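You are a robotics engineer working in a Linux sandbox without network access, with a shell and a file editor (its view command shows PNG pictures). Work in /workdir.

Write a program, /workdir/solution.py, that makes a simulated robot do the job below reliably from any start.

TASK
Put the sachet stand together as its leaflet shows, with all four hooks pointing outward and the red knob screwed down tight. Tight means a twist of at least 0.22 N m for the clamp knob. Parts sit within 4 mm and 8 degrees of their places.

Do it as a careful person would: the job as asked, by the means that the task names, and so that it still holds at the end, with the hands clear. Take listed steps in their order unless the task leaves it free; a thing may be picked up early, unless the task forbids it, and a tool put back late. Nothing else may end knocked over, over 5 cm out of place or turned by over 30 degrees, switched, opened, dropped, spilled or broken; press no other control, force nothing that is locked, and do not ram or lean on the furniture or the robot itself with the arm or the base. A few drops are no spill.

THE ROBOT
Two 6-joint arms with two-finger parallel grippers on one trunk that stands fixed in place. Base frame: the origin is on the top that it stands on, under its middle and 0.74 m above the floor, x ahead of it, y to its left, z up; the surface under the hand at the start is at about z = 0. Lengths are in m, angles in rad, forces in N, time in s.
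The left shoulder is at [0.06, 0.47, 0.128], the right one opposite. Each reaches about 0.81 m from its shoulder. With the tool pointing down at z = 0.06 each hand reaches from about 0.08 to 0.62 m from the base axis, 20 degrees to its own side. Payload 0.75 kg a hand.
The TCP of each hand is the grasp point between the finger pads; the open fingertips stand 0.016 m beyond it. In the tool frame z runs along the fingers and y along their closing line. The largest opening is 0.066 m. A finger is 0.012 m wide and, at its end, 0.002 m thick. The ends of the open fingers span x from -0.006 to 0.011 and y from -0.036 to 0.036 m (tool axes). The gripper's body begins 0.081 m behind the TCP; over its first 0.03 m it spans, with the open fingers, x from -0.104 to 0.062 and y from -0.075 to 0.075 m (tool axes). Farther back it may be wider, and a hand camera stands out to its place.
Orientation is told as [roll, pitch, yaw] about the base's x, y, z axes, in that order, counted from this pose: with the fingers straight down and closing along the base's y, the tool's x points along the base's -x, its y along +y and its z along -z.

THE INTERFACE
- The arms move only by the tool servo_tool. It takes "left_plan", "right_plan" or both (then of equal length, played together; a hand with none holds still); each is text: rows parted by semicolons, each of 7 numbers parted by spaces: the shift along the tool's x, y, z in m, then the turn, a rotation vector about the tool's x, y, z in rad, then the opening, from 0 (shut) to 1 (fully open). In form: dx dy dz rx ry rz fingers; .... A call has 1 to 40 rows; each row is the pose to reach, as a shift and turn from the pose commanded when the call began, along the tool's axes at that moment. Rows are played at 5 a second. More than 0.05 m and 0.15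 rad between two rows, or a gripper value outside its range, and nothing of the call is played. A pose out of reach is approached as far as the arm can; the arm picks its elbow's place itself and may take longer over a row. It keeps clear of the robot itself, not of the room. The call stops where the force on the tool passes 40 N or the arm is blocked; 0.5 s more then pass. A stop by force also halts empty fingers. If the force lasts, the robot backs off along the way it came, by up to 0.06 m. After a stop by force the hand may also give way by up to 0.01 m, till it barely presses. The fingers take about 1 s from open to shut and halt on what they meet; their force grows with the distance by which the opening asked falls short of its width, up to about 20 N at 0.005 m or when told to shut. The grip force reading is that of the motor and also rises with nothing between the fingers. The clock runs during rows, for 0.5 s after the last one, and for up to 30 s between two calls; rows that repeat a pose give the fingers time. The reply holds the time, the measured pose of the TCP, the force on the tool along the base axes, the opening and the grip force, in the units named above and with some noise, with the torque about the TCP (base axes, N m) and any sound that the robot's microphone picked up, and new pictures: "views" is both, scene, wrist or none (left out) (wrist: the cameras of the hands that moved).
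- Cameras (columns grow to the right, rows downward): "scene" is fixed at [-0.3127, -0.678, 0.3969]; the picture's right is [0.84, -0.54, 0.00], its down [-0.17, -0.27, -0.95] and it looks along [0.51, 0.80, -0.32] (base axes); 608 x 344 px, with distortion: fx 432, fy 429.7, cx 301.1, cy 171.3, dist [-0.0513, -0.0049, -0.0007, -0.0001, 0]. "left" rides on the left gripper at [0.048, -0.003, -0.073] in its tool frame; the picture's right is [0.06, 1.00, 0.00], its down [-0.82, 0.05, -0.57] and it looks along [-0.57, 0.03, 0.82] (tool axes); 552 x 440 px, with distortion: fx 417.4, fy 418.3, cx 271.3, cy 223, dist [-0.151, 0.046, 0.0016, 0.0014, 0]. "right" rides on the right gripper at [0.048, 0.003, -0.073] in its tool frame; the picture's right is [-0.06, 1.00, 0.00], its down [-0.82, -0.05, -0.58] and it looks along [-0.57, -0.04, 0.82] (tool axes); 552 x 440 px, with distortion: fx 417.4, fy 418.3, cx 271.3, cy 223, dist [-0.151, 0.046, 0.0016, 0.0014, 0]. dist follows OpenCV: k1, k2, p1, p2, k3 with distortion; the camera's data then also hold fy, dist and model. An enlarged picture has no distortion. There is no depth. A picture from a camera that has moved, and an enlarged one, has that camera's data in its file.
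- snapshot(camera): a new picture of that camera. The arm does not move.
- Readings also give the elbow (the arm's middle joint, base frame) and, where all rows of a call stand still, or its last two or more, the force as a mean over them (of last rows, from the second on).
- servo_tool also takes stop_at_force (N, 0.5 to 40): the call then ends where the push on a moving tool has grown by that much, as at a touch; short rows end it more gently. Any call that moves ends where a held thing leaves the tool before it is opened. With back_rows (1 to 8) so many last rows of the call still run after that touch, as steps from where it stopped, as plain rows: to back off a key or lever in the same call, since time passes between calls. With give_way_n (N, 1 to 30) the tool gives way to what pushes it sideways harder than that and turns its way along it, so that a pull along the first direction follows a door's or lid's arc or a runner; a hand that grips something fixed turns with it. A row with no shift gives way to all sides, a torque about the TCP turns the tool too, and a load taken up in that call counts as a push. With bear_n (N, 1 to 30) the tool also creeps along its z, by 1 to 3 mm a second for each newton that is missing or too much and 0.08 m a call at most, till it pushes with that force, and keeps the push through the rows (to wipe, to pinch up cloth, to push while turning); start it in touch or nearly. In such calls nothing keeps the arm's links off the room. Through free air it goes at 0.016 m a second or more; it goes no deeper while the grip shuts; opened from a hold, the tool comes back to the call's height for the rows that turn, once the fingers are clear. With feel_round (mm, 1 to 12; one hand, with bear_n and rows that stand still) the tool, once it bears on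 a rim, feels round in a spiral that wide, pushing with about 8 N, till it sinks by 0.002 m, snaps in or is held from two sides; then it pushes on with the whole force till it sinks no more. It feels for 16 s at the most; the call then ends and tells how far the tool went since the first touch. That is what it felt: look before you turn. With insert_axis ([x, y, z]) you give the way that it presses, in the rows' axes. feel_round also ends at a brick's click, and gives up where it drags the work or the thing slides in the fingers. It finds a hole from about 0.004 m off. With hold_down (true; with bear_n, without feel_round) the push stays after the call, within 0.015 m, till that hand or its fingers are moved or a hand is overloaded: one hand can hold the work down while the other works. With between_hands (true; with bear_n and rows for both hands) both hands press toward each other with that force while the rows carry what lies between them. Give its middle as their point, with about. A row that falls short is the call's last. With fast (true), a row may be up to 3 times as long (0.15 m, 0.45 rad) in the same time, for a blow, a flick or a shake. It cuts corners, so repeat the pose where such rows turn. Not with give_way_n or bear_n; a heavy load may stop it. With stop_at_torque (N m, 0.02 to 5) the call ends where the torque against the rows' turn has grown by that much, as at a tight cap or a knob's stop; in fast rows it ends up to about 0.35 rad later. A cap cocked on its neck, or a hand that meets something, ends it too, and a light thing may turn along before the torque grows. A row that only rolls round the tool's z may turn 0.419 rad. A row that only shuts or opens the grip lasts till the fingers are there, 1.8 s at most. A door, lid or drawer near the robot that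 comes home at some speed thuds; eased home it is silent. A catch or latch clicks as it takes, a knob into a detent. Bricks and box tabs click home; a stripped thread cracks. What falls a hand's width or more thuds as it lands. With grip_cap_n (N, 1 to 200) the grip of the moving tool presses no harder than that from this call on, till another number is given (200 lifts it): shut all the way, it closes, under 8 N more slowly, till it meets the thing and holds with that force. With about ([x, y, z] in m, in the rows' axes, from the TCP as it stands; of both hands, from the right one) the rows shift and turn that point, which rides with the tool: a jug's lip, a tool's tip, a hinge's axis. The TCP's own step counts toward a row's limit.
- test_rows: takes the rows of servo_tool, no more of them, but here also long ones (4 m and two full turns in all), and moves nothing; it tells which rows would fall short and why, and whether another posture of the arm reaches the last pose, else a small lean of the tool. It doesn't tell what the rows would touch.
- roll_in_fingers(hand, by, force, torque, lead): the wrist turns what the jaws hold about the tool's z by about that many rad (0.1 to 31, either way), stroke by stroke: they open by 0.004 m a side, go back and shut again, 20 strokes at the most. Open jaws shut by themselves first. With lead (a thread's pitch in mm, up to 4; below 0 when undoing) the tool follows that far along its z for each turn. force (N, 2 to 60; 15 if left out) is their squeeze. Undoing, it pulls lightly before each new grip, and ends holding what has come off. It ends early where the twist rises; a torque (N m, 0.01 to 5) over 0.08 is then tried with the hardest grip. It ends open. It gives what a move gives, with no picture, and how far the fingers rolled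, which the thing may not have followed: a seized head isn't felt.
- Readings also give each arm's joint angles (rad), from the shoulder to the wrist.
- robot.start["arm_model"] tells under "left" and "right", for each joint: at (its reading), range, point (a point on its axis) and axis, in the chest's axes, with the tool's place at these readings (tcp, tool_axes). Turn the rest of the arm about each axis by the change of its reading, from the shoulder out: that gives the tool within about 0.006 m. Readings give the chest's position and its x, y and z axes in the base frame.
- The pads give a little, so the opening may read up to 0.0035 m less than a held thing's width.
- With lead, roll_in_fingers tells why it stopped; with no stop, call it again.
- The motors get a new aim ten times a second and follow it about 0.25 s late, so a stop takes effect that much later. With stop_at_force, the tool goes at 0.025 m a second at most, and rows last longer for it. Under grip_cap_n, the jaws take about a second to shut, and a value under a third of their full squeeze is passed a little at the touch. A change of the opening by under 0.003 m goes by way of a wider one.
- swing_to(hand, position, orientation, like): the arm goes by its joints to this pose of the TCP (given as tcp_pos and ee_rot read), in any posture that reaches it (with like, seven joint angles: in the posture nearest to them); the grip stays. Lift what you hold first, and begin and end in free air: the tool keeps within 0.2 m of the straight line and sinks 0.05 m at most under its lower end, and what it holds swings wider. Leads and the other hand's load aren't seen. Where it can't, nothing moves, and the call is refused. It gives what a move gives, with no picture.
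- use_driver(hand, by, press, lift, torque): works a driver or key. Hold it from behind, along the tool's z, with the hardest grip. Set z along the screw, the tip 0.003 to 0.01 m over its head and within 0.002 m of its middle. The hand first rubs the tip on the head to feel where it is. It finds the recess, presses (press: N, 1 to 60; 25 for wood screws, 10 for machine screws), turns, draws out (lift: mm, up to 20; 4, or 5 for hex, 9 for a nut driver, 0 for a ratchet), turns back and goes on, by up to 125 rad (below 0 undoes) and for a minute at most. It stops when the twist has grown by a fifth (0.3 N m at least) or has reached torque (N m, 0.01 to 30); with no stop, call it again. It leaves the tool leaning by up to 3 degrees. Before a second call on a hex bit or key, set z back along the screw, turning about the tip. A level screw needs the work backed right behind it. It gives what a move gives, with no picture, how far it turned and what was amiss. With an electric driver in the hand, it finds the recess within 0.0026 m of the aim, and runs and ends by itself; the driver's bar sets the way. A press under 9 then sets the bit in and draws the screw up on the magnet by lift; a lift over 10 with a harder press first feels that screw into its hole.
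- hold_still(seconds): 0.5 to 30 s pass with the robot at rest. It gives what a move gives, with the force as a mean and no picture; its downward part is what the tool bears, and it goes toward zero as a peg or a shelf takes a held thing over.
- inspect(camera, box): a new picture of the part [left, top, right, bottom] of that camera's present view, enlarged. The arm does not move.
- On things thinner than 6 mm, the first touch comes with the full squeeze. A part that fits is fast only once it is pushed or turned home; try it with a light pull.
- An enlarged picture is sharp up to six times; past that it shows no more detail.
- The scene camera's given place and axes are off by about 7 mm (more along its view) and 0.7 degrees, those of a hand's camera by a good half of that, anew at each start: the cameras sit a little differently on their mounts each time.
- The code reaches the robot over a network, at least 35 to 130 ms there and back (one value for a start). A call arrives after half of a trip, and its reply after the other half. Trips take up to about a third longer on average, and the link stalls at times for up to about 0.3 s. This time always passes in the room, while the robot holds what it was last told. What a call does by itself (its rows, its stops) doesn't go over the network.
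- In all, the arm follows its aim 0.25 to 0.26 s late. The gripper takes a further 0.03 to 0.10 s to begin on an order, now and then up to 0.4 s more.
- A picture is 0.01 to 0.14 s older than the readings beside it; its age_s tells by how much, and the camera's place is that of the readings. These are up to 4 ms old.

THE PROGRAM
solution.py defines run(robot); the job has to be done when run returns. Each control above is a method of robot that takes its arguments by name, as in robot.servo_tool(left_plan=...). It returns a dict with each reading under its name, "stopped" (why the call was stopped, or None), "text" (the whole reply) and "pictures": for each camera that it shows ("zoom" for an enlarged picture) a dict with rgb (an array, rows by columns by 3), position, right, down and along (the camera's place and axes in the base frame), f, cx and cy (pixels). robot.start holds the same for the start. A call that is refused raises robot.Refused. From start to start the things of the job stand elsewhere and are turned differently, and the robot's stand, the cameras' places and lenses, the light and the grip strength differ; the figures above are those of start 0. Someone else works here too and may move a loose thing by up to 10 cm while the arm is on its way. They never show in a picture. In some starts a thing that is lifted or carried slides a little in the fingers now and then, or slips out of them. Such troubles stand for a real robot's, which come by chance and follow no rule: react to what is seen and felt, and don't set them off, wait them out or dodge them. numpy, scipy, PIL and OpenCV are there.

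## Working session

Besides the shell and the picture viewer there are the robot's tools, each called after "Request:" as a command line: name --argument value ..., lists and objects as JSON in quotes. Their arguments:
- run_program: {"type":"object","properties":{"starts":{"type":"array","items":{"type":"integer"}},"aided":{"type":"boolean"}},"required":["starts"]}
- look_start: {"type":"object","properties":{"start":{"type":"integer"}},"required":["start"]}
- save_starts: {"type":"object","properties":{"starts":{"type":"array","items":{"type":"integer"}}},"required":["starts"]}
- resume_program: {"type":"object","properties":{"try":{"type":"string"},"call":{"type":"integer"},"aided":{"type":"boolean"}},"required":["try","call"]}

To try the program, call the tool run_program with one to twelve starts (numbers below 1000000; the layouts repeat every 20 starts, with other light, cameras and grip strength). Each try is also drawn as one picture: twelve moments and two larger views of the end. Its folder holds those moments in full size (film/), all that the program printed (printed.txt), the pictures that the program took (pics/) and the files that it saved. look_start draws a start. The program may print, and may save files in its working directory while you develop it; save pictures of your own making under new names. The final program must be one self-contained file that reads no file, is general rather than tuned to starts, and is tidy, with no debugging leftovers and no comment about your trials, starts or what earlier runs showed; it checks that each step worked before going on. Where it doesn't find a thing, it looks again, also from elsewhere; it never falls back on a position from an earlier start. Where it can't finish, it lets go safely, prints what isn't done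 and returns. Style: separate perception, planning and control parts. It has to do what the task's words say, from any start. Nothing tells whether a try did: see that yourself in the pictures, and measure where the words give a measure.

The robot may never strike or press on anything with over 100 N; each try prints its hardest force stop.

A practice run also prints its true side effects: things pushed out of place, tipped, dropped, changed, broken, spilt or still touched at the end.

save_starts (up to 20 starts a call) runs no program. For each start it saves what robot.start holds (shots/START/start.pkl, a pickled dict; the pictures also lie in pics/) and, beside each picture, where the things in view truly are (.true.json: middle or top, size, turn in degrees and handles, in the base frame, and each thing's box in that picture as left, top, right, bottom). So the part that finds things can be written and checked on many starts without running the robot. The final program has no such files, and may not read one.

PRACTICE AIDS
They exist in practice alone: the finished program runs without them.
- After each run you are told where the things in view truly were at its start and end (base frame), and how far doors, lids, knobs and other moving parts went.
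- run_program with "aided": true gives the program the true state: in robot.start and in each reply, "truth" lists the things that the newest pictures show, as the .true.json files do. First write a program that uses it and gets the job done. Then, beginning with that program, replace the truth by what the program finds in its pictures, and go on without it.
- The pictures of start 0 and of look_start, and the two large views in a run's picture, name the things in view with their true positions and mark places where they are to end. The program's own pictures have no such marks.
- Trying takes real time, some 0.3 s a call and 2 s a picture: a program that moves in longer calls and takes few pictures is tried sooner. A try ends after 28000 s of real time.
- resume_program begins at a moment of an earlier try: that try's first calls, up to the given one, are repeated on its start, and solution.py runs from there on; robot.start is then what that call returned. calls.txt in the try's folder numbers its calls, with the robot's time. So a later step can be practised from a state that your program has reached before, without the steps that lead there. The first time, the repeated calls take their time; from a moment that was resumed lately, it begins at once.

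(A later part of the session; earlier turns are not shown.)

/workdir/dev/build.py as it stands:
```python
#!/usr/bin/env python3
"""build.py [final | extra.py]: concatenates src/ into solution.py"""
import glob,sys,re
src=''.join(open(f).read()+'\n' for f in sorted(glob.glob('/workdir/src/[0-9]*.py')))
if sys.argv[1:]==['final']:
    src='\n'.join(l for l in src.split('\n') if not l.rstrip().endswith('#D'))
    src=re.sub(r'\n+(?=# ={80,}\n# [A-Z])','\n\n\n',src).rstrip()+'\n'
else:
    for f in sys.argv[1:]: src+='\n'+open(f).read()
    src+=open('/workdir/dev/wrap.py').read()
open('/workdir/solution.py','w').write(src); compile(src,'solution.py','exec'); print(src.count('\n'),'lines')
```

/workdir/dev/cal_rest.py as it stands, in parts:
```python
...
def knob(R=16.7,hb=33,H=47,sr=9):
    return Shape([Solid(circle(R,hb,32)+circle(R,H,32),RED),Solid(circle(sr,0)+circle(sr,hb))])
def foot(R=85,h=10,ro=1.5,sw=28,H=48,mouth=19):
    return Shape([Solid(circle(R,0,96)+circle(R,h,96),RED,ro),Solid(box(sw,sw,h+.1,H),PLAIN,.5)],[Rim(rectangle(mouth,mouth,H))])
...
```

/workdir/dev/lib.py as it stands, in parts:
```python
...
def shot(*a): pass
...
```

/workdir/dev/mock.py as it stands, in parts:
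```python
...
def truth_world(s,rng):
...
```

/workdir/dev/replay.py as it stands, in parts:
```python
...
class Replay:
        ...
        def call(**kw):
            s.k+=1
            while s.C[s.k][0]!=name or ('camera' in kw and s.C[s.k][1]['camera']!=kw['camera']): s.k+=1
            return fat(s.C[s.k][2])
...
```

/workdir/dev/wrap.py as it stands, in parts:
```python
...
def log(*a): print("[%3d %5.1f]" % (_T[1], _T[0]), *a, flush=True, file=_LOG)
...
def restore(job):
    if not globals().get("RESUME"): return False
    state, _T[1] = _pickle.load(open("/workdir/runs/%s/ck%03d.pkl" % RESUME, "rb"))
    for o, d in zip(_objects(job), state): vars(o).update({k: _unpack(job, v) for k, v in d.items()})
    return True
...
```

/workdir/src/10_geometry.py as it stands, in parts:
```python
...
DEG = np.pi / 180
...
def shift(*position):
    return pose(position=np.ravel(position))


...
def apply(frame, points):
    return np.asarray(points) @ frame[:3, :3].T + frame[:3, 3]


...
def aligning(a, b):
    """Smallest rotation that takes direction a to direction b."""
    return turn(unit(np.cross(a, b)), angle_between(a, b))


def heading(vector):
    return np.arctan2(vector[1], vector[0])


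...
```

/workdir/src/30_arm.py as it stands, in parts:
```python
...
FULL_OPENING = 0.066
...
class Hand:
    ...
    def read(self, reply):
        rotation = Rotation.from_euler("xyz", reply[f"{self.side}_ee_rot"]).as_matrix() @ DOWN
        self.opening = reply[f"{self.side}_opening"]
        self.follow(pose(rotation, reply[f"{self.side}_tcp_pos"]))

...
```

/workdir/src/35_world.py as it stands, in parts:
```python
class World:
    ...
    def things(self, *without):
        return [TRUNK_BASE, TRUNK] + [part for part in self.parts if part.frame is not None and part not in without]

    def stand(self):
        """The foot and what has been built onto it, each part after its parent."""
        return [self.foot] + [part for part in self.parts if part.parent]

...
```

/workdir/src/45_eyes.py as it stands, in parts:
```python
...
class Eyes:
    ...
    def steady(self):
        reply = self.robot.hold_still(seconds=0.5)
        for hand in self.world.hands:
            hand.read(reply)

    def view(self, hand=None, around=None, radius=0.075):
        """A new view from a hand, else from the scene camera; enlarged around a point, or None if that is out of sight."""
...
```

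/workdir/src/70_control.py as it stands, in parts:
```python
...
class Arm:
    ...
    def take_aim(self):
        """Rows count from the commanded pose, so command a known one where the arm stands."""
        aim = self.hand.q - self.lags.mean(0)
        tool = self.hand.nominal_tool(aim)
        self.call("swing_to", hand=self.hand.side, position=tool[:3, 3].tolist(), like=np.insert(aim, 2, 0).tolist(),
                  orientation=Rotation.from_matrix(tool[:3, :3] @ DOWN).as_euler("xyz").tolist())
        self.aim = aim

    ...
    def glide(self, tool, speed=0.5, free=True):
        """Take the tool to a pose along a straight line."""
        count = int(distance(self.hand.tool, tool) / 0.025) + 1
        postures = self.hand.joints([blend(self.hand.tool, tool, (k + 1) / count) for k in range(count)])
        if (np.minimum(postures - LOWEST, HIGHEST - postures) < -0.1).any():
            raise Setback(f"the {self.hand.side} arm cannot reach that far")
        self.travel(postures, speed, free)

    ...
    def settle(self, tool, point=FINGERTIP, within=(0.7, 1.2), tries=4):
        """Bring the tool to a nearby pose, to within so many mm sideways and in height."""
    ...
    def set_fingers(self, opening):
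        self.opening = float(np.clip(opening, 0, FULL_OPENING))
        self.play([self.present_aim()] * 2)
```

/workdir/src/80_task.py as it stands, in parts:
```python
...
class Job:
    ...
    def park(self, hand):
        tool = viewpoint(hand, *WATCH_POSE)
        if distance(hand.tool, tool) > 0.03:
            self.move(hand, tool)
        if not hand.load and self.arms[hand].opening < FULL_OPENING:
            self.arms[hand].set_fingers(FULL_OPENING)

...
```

```bash
cd /workdir && cut -c1-230 runs/014_start4/log.txt | grep -v -E "side view|\] stand|\] load" | head -90
```

```text
[159 310.3] roll -2.7 None q6 -2.688 tq [0.17, -0.03, 0.0] F [-4.4, -9.7, -5.8] drift [ 1.3 -0.3  2.1] op 0.0336 
[163 311.4] line up {'foot': 0.94, 'post': 0.89, 'hub': 0.94, 'knob': 0.81} [ 0.  -0.2  0.2 -0.3 -0.5  0.3]
[163 311.4] miss [  -1.2    1.1   23.7   -0.2   -0.1 -119. ] [ -0.5   0.   47.9 176.  -36.9  -0.3]
[166 318.6]    settled right [ 0.2  0.3  1.   4.  -1.5  1.4]
[170 319.7] line up {'foot': 0.96, 'post': 0.89, 'hub': 0.92, 'knob': 0.8} [-0.1 -0.1  0.3 -0.2 -0.4  0.2]
[170 319.7] miss [   0.2    0.3   16.2    0.3   -0.1 -119.2] [  -0.6   -0.1   47.9 -176.1   36.8    0.3]
[170 319.7]    settled right [ 0.2  0.3  0.8  1.  -4.4 -0. ]
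[174 324.9] line up {'foot': 0.96, 'post': 0.87, 'hub': 0.92, 'knob': 0.78} [-0.2 -0.2  0.3 -0.3 -0.2  0.1]
[174 324.9] miss [  -0.     0.7   16.3    0.2   -0.1 -119.3] [ -0.6  -0.1  48.  176.1 -36.7  -0.3]
[174 324.9] CHECKPOINT hover
[175 330.7] down [   0.     1.1    7.4   -0.4   -0.2 -119.2]
[179 331.8] line up {'foot': 0.96, 'post': 0.86, 'hub': 0.94, 'knob': 0.79} [-0.3 -0.   0.6  0.5 -0.3  0.2]
[179 331.8] miss [  -0.1   -0.1    7.6   -0.1    0.2 -119.6] [  -0.6   -0.3   48.  -176.1   36.2    0.4]
[180 339.4] roll 2.7 None q6 2.688 tq [-0.34, 0.17, 0.05] F [4.9, 10.6, 4.8] drift [-1.   0.7 -0.7] op 0.0334 
[184 340.5] line up {'foot': 0.91, 'post': 0.85, 'hub': 0.93, 'knob': 0.73} [-0.  -0.1  0.3 -0.4 -0.5 -0.4]
[184 340.5] miss [ -0.1   0.1   6.6   0.5   0.3 -64.1] [  -0.8   -0.    47.7 -175.9   37.4   -0.7] [265.8 -35.1   8.7   0.1   0.   -1.7]
[184 340.5] CHECKPOINT turned
[186 350.0] roll -2.7 None q6 -2.688 tq [0.06, -0.06, 0.0] F [-0.3, -1.7, -3.5] drift [-0.4 -0.8  0.7] op 0.0604 
[190 351.1] after [  0.   -0.3   6.6  -0.1  -0.5 -64.7] [266.3 -35.    8.9   0.1  -0.1  -2. ] [   1.5   -0.7   49.  -142.7  109.    -0.2] [0.96 0.83 0.93 0.74]
[193 356.3]    settled right [ 1.  -0.1 -0.1  0.2 -0.3 -1.9]
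[196 362.4] roll 2.7 None q6 2.686 tq [0.1, -0.18, -0.02] F [1.9, 2.2, -3.0] drift [ 0.1 -0.4 -0.9] op 0.0331 
[200 363.5] line up {'foot': 0.91, 'post': 0.84, 'hub': 0.92, 'knob': 0.74} [-0.3 -0.4  0.4 -0.7  0.1 -0.2]
[200 363.5] miss [ -0.1  -0.3   5.5  -0.2   0.  -12.8] [   0.7   -0.    46.8  142.9 -109.4   -0.1] [265.9 -35.1   8.8   0.   -0.   -2.3]
[200 363.5] CHECKPOINT turned
[202 373.1] roll -2.7 None q6 -2.688 tq [0.1, -0.12, 0.02] F [-2.0, -5.9, -6.0] drift [-0.8  0.4 -1.1] op 0.0602 
[206 374.1] after [ -0.2   0.    5.4   0.    0.  -12.2] [266.1 -34.4   8.7   0.1  -0.1  -2. ] [  2.    0.5  47.2 -80.8 160.6  -0.4] [0.97 0.83 0.93 0.74]
[207 377.4]    settled right [-0.1  0.3  0.1 -7.4  4.5 -3. ]
[210 383.4] roll 2.7 None q6 2.685 tq [-0.27, 0.18, 0.02] F [1.4, 3.7, 0.2] drift [-0.9 -1.3 -0.1] op 0.0336 
[214 384.5] line up {'foot': 0.5, 'post': 0.87, 'hub': 0.91, 'knob': 0.75} [-0.1 -0.   0.4  0.  -0.4 -0. ]
[214 384.5] miss [-0.  -0.2  4.4 -0.  -0.3 38.4] [ -0.   -0.1  46.  -81.1 160.5   0.5] [266.7 -35.2   9.7   0.2  -0.1  -1.6]
[214 384.5] CHECKPOINT turned
[216 393.6] roll -2.7 None q6 -2.69 tq [-0.06, 0.05, -0.01] F [1.4, 2.5, 0.7] drift [0.  0.1 0.6] op 0.0594 
[220 394.7] after [-0.2 -0.2  4.4  0.4  0.2 40.9] [265.9 -34.7   8.8   0.1  -0.1  -1.4] [ -0.2  -0.5  48.2   0.3 179.1  -1.5] [0.92 0.85 0.8  0.54]
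[222 399.1]    settled right [-0.2  0.3  0.3 -6.6  7.5 -1.7]
[225 405.1] roll 2.7 None q6 2.687 tq [-0.19, 0.12, 0.02] F [1.7, 4.1, -1.1] drift [ 0.1 -1.3 -0.7] op 0.0332 
[229 406.2] line up {'foot': 0.85, 'post': 0.86, 'hub': 0.91, 'knob': 0.75} [-0.3 -0.1  0.5  0.3  0.1 -0.1]
[229 406.2] miss [-0.1 -0.5  3.3  0.   0.4 92.8] [   0.6   -0.2   46.9    0.4 -179.7   -0.2] [266.5 -34.9   9.3   0.1   0.   -1.8]
[229 406.2] CHECKPOINT turned
[231 415.6] roll -2.7 None q6 -2.688 tq [-0.07, 0.02, 0.01] F [1.7, 4.5, 0.6] drift [0.9 0.5 0.7] op 0.0593 
[235 416.7] after [-0.4  0.4  3.2  0.8 -0.  92.5] [266.3 -34.2   8.6   0.1  -0.1  -1.3] [  0.1  -1.4  49.   77.  161.3  -0.7] [0.94 0.85 0.91 0.73]
[236 420.0]    settled right [ 0.   0.   0.9 -8.6  7.7  1.1]
[239 426.0] roll 2.7 None q6 2.687 tq [0.16, -0.17, 0.03] F [-2.7, -7.7, -2.9] drift [-0.2 -1.1 -0.6] op 0.0332 
[243 427.1] line up {'foot': 0.78, 'post': 0.87, 'hub': 0.92, 'knob': 0.74} [-0.2  0.1  0.4  1.3  0.4  0.4]
[243 427.1] miss [ -0.   -0.5   2.3   0.2   0.2 144.7] [  -0.5   -0.1   45.7  -77.6 -162.3   -0.3] [266.2 -34.9   9.3   0.1  -0.   -1.8]
[243 427.1] CHECKPOINT turned
[245 436.6] roll -2.7 None q6 -2.689 tq [0.15, -0.12, -0.03] F [0.8, 1.8, -0.9] drift [-0.1  0.8 -0.4] op 0.0601 
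[249 437.7] after [ -0.4   0.4   2.3   0.7  -0.6 144.3] [266.3 -34.4   8.8   0.1  -0.2  -1.6] [ -0.1   0.9  47.  138.6 112.2   0.3] [0.96 0.84 0.91 0.74]
[251 442.1]    settled right [-0.   0.3  0.6 -5.6  5.3  0.5]
[254 448.3] roll 2.7 None q6 2.682 tq [-0.1, 0.01, 0.02] F [0.9, 1.8, -2.0] drift [ 0.  -1.8 -0.7] op 0.0337 
[258 449.4] line up {'foot': 0.91, 'post': 0.88, 'hub': 0.92, 'knob': 0.72} [-0.2  0.1  0.4  1.  -0.  -0. ]
[258 449.4] miss [  -0.1   -0.4    1.3   -0.2    0.2 -163.5] [   0.    -0.1   47.1 -140.1 -112.8   -0.3] [266.5 -34.8   9.    0.1   0.   -1.8]
[258 449.4] CHECKPOINT turned
[260 458.8] roll -2.7 None q6 -2.688 tq [0.05, -0.01, 0.05] F [-1.9, -3.8, -4.4] drift [ 0.3 -0.3  1.3] op 0.0608 
[264 459.8] after [  -0.4    0.4    1.3   -0.4    1.  -163.7] [265.9 -34.7   8.8   0.1  -0.1  -1.5] [ -0.2  -1.6  49.5 174.2  40.6   1.2] [0.96 0.85 0.92 0.72]
[265 463.3]    settled right [ 0.4  0.7  0.1 -8.1 -1.1  4.3]
[268 469.3] roll 2.7 None q6 2.681 tq [-0.08, -0.08, 0.08] F [2.5, 5.8, -0.3] drift [-0.8 -1.8 -0.6] op 0.0335 
[272 470.4] line up {'foot': 0.92, 'post': 0.88, 'hub': 0.91, 'knob': 0.73} [-0.3 -0.1  0.7  0.1  0.2 -0. ]
[272 470.4] miss [   0.    -0.4    0.1   -0.2   -0.2 -111. ] [  0.6   0.1  46.8 175.3  40.2  -0.5] [265.9 -34.8   9.3   0.2   0.   -2. ]
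[272 470.4] CHECKPOINT turned
[274 479.7] roll -2.7 None q6 -2.685 tq [0.1, 0.01, 0.03] F [1.1, 0.5, -1.3] drift [-0.7 -0.4  0.7] op 0.0604 
[278 480.8] after [   0.    -0.3    0.    -0.2   -0.  -109.3] [265.9 -34.6   8.5   0.2  -0.1  -1.6] [  1.3   0.1  48.2 174.1 -44.    0.7] [0.87 0.87 0.77 0.5 ]
[280 485.0]    settled right [ 0.2 -0.1 -0.1 -2.8 -0.1 -1.7]
[283 489.4] roll 2.7 stopped in row 4 (right hand): the torque grew by the amount asked; the commanded pose is now the measured one q6 -2.05 tq [0.12, 0.08, -0.39] F [-2.0, 0.4, -0.3] drift [-1.6  1.  -0.1] op 0.0336 ped in row 4 
[287 490.5] line up {'foot': 0.88, 'post': 0.85, 'hub': 0.9, 'knob': 0.51} [ 1.9 -0.1 -0.7 -0.   1.1 -1.1]
[287 490.5] miss [  -0.3   -0.4   -0.1   -1.9   -0.3 -148. ] [  2.2   0.3  46.3 173.7 -45.7  -1.4] [266.2 -34.7   9.1   0.1   0.    2.8]
[287 490.5] CHECKPOINT turned
[287 490.5] cpu 62 s, pictures 60
```

```bash
cd /workdir
cat > tmp/exp.py <<'E'
RESUME=("014_start4",287)
def run(robot):
    job=Job(robot); w=job.world; restore(job); P=job.planner
    part,parent=w.knob,w.hub; hand=w.hands[1]; arm=job.arms[hand]
    sense=hand.signs[5]
    def roll(by,n=1,**opt):
        rows=[(0,0,0,0,0,by*(k+1)/n,arm.opening/FULL_OPENING) for k in range(n)]
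        plan="; ".join(" ".join(f"{x:.6f}" for x in r) for r in rows)
        r=arm.call('servo_tool',right_plan=plan,views='none',**opt)
        arm.aim=hand.q.copy() if r['stopped'] else arm.aim+np.r_[0,0,0,0,0,by*sense]
        log('roll',by,r['stopped'],'q6',hand.q[5].round(3),'lag',(hand.q-arm.aim)[5].round(3),'tq',r['right_wrist_torque'],'F',r['right_force'],'op',r['right_opening'],r['text'].split('chest axes')[1][58:300].strip())
    hand.load=None
    arm.set_fingers(.06); arm.take_aim()
    tool=aligning(hand.tool[:3,2],-Z)@hand.tool; tool[:3,3]=apply(parent.frame,(0,0,.008+.047))
    arm.settle(tool,0*Z,(.8,1.2),3); arm.set_fingers(0)
    for k in range(8): roll(.04)
    for k in range(4): roll(.3,3)
    arm.set_fingers(.06); arm.glide(shift(.03*Z)@hand.tool)
    job.eyes.steady(); v=job.eyes.view(hand); shot([v,job.eyes.view()],w.stand(),w.things(),'after')
    job.park(hand)
E
python3 dev/build.py tmp/exp.py
```

```text
1641 lines
```

Request:
resume_program --try "014_start4" --call 287 --aided true

```text
start 4: the program ran to its end; ended at 517 s after 23 calls; force stops 0; side effects: none; picture: runs/015_start4/film.png
truly, at the start (base frame, m): stand foot middle [0.264, -0.035, 0.033], turned -90.0 degrees; square post middle [0.394, 0.095, 0.092], turned -90.0 degrees; cross hub middle [0.182, 0.174, 0.017], turned -75.0 degrees; display hook middle [0.325, -0.151, 0.016], turned -163.0 degrees; display hook middle [0.084, -0.174, 0.007], turned 178.0 degrees; display hook middle [0.345, -0.279, 0.016], turned -167.0 degrees; display hook middle [0.375, -0.069, 0.016], turned -96.0 degrees; clamp knob middle [0.431, -0.134, 0.033], turned 74.0 degrees; stand kit board middle [0.309, -0.035, 0.017], turned -90.0 degrees;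 stand leaflet middle [0.575, -0.048, 0.133], turned -91.0 degrees; red dishcloth middle [0.398, -0.514, 0.019]; yellow duster middle [0.365, 0.435, 0.014]
truly, at the end (base frame, m): stand foot middle [0.264, -0.035, 0.033], turned -90.0 degrees; square post middle [0.264, -0.035, 0.108], turned 177.0 degrees; cross hub middle [0.264, -0.035, 0.168], turned 83.0 degrees; display hook middle [0.325, -0.151, 0.016], turned -163.0 degrees; display hook middle [0.084, -0.174, 0.007], turned 178.0 degrees; display hook middle [0.345, -0.279, 0.016], turned -167.0 degrees; display hook middle [0.375, -0.069, 0.016], turned -96.0 degrees; clamp knob middle [0.264, -0.035, 0.199], turned -150.0 degrees; yellow duster middle [0.365, 0.435, 0.014]; red dishcloth middle [0.398, -0.514, 0.019]; stand kit board middle [0.309, -0.035, 0.017], turned -90.0 degrees
```

```bash
cd /workdir && cut -c1-230 runs/015_start4/log.txt | grep -v -E "side view|\] stand|\] load" | head -90
```

```text
[290 494.7]    settled right [-0.2  0.6  0.4 -6.6  6.4  1.1]
[292 496.9] roll 0.04 None q6 -2.037 lag -0.005 tq [0.2, -0.16, 0.0] F [-8.1, -13.2, -0.6] op 0.0335 
[293 497.7] roll 0.04 None q6 -2.003 lag -0.011 tq [-0.53, 0.22, 0.1] F [2.7, 4.9, 9.0] op 0.0335 ]]
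[294 498.5] roll 0.04 None q6 -1.976 lag -0.024 tq [-0.07, -0.17, 0.29] F [-4.1, -7.8, 0.1] op 0.0335 
[295 499.3] roll 0.04 None q6 -1.943 lag -0.031 tq [-0.41, 0.09, 0.4] F [-0.7, 0.2, 3.9] op 0.0335 
[296 500.1] roll 0.04 None q6 -1.908 lag -0.036 tq [-0.03, -0.15, 0.46] F [-4.2, -6.7, 0.7] op 0.0334 
[297 500.9] roll 0.04 None q6 -1.874 lag -0.042 tq [0.25, -0.11, 0.53] F [-5.6, -9.4, 0.2] op 0.0334 
[298 501.7] roll 0.04 None q6 -1.833 lag -0.041 tq [0.38, -0.25, 0.53] F [-5.9, -9.7, -0.8] op 0.0334 
[299 502.5] roll 0.04 None q6 -1.799 lag -0.047 tq [-0.14, -0.06, 0.58] F [-1.1, -1.3, 2.4] op 0.0334 
[300 503.9] roll 0.3 None q6 -1.486 lag -0.034 tq [-0.38, 0.17, 0.4] F [2.8, 6.7, 12.2] op 0.0336 ]]
[301 505.1] roll 0.3 None q6 -1.189 lag -0.037 tq [-0.09, -0.04, 0.41] F [-1.8, -4.0, -0.5] op 0.0336 
[302 506.4] roll 0.3 None q6 -0.882 lag -0.03 tq [-0.29, 0.21, 0.4] F [-2.9, -3.4, 0.9] op 0.0336 
[303 507.6] roll 0.3 None q6 -0.589 lag -0.037 tq [-0.24, 0.13, 0.38] F [-2.6, -3.8, -1.0] op 0.0332 
[310 516.6] cpu 1 s, pictures 5
```

```bash
cd /workdir
python3 - <<'E'
exec(open('/workdir/dev/mock.py').read().split("if __name__")[0])
st=pickle.load(open('shots/0/start.pkl','rb')); print([(j['range']) for j in st['arm_model']['left']['joints']] if 'joints' in st['arm_model']['left'] else st['arm_model']['left'])
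for s in range(20):
    w=truth_world(s,np.random.default_rng(0)); f=w.foot.frame[:3,3]
    d=lambda p:[round(float(np.linalg.norm((p-h.shoulder)[:2])),3) for h in w.hands]
    print(s,'foot',f[:2].round(3),d(f),'knob',w.knob.frame[:2,3].round(2),d(w.knob.frame[:3,3]),'up' if w.knob.frame[2,2]>0 else 'DOWN','hub',d(w.hub.frame[:3,3]),'hooks r',[ (int(1e3*np.linalg.norm((h.frame[:3,3]-f)[:2])),int(heading(h.frame[:3,3]-f)/DEG),'S' if h.frame[2,2]>.9 else 'L') for h in w.hooks if h.frame is not None])
E
```

```text
{'at': [0.90705, 0.30561, 0.0, 1.16099, -0.00035, 1.68826, 0.90338], 'range': [[-3.05433, 3.05433], [-1.81514, 1.22173], [0.0, 0.0], [0.03491, 3.10669], [-3.05433, 3.05433], [-1.8326, 2.19911], [-3.05433, 3.05433]], 'point': [[0.06, 0.47, -0.048], [0.06, 0.47, 0.0], [0.06, 0.47, 0.0], [0.1506, 0.3542, 0.2682], [0.2731, 0.1975, 0.289], [0.3344, 0.1192, 0.2994], [0.3336, 0.1203, 0.1947]], 'axis': [[0.0, 0.0, -1.0], [0.7877, 0.6161, 0.0], [0.0, 0.0, 0.0], [0.7877, 0.6161, 0.0], [-0.6128, 0.7834, -0.104], [0.7876, 0.6161, 0.0004], [0.0079, -0.0107, 0.9999]], 'slides': [False, False, False, False, False, False, False], 'tcp': [0.3329, 0.1213, 0.0997], 'tool_axes': [[-1.0, 0.0027, 0.0071], [0.0028, 0.9999, 0.0107], [-0.0071, 0.0107, -0.9999]]}
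0 foot [0.164 0.015] [0.467, 0.496] knob [ 0.3  -0.07] [0.593, 0.461] up hub [0.284, 0.665] hooks r [(153, -112, 'S'), (232, -126, 'S'), (161, -46, 'L'), (113, -36, 'L')]
1 foot [ 0.257 -0.013] [0.522, 0.498] knob [ 0.41 -0.09] [0.659, 0.52] up hub [0.309, 0.747] hooks r [(263, -89, 'L'), (338, -59, 'L'), (120, -80, 'L'), (285, -97, 'L')]
2 foot [ 0.201 -0.018] [0.508, 0.473] knob [0.38 0.22] [0.41, 0.759] up hub [0.337, 0.663] hooks r [(239, -105, 'S'), (198, -87, 'L'), (305, -54, 'L'), (231, -54, 'L')]
3 foot [ 0.264 -0.035] [0.545, 0.48] knob [0.41 0.  ] [0.585, 0.586] up hub [0.331, 0.654] hooks r [(292, -98, 'L'), (204, -133, 'S'), (211, -65, 'L'), (104, -13, 'L')]
4 foot [ 0.264 -0.035] [0.545, 0.48] knob [ 0.43 -0.13] [0.709, 0.501] up hub [0.32, 0.655] hooks r [(147, -46, 'L'), (197, -134, 'S'), (267, -62, 'L'), (119, 3, 'L')]
5 foot [ 0.212 -0.058] [0.549, 0.439] knob [0.02 0.15] [0.326, 0.617] DOWN hub [0.395, 0.585] hooks r [(234, -70, 'L'), (204, 28, 'L'), (176, -96, 'L'), (258, -109, 'L')]
6 foot [0.314 0.015] [0.521, 0.547] knob [0.49 0.13] [0.547, 0.743] up hub [0.349, 0.748] hooks r [(183, -37, 'L'), (250, -50, 'L'), (131, 35, 'L'), (238, -125, 'S')]
7 foot [ 0.215 -0.003] [0.498, 0.492] knob [0.42 0.28] [0.405, 0.83] DOWN hub [0.353, 0.688] hooks r [(302, -92, 'L'), (288, -43, 'L'), (243, -55, 'L'), (228, -106, 'L')]
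8 foot [ 0.204 -0.033] [0.523, 0.46] knob [0.29 0.28] [0.301, 0.781] up hub [0.261, 0.69] hooks r [(283, -103, 'L'), (214, -92, 'L'), (204, -148, 'S'), (165, -13, 'L')]
9 foot [ 0.255 -0.056] [0.561, 0.458] knob [0.43 0.06] [0.557, 0.643] up hub [0.325, 0.736] hooks r [(127, -101, 'L'), (212, 58, 'L'), (162, 26, 'L'), (318, -61, 'L')]
10 foot [ 0.269 -0.068] [0.577, 0.453] knob [0.43 0.2 ] [0.456, 0.765] up hub [0.318, 0.684] hooks r [(154, -82, 'L'), (188, -143, 'S'), (126, -59, 'S'), (205, -11, 'L')]
11 foot [ 0.263 -0.033] [0.542, 0.482] knob [ 0.43 -0.04] [0.63, 0.562] up hub [0.292, 0.726] hooks r [(197, 66, 'L'), (196, -33, 'L'), (184, -75, 'L'), (254, -101, 'L')]
12 foot [ 0.264 -0.035] [0.545, 0.48] knob [0.45 0.12] [0.527, 0.703] up hub [0.355, 0.688] hooks r [(205, -73, 'L'), (185, -134, 'S'), (250, -58, 'L'), (101, -18, 'L')]
13 foot [ 0.214 -0.035] [0.528, 0.461] knob [0.37 0.14] [0.453, 0.685] up hub [0.325, 0.63] hooks r [(297, -106, 'L'), (219, -131, 'S'), (153, 1, 'L'), (195, -46, 'S')]
14 foot [0.214 0.015] [0.48, 0.509] knob [0.29 0.19] [0.367, 0.697] up hub [0.264, 0.731] hooks r [(183, -69, 'L'), (244, -49, 'L'), (139, -28, 'L'), (198, -119, 'L')]
15 foot [0.164 0.015] [0.467, 0.496] knob [0.18 0.35] [0.17, 0.829] DOWN hub [0.197, 0.748] hooks r [(203, -130, 'S'), (279, -90, 'L'), (172, -83, 'L'), (236, -53, 'L')]
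16 foot [ 0.19  -0.018] [0.505, 0.47] knob [0.3  0.17] [0.385, 0.678] up hub [0.307, 0.658] hooks r [(241, -96, 'L'), (204, -107, 'S'), (319, -55, 'L'), (262, -37, 'S')]
17 foot [ 0.164 -0.035] [0.516, 0.447] knob [0.31 0.02] [0.509, 0.554] up hub [0.247, 0.714] hooks r [(207, -122, 'L'), (197, -143, 'S'), (257, -77, 'L'), (203, -37, 'L')]
18 foot [0.214 0.015] [0.48, 0.509] knob [0.35 0.19] [0.402, 0.721] up hub [0.261, 0.747] hooks r [(249, -123, 'S'), (284, -93, 'L'), (216, -42, 'L'), (229, -73, 'L')]
19 foot [ 0.301 -0.004] [0.532, 0.525] knob [0.48 0.11] [0.548, 0.718] up hub [0.42, 0.746] hooks r [(284, -104, 'L'), (252, -124, 'S'), (162, -74, 'S'), (128, -46, 'L')]
```

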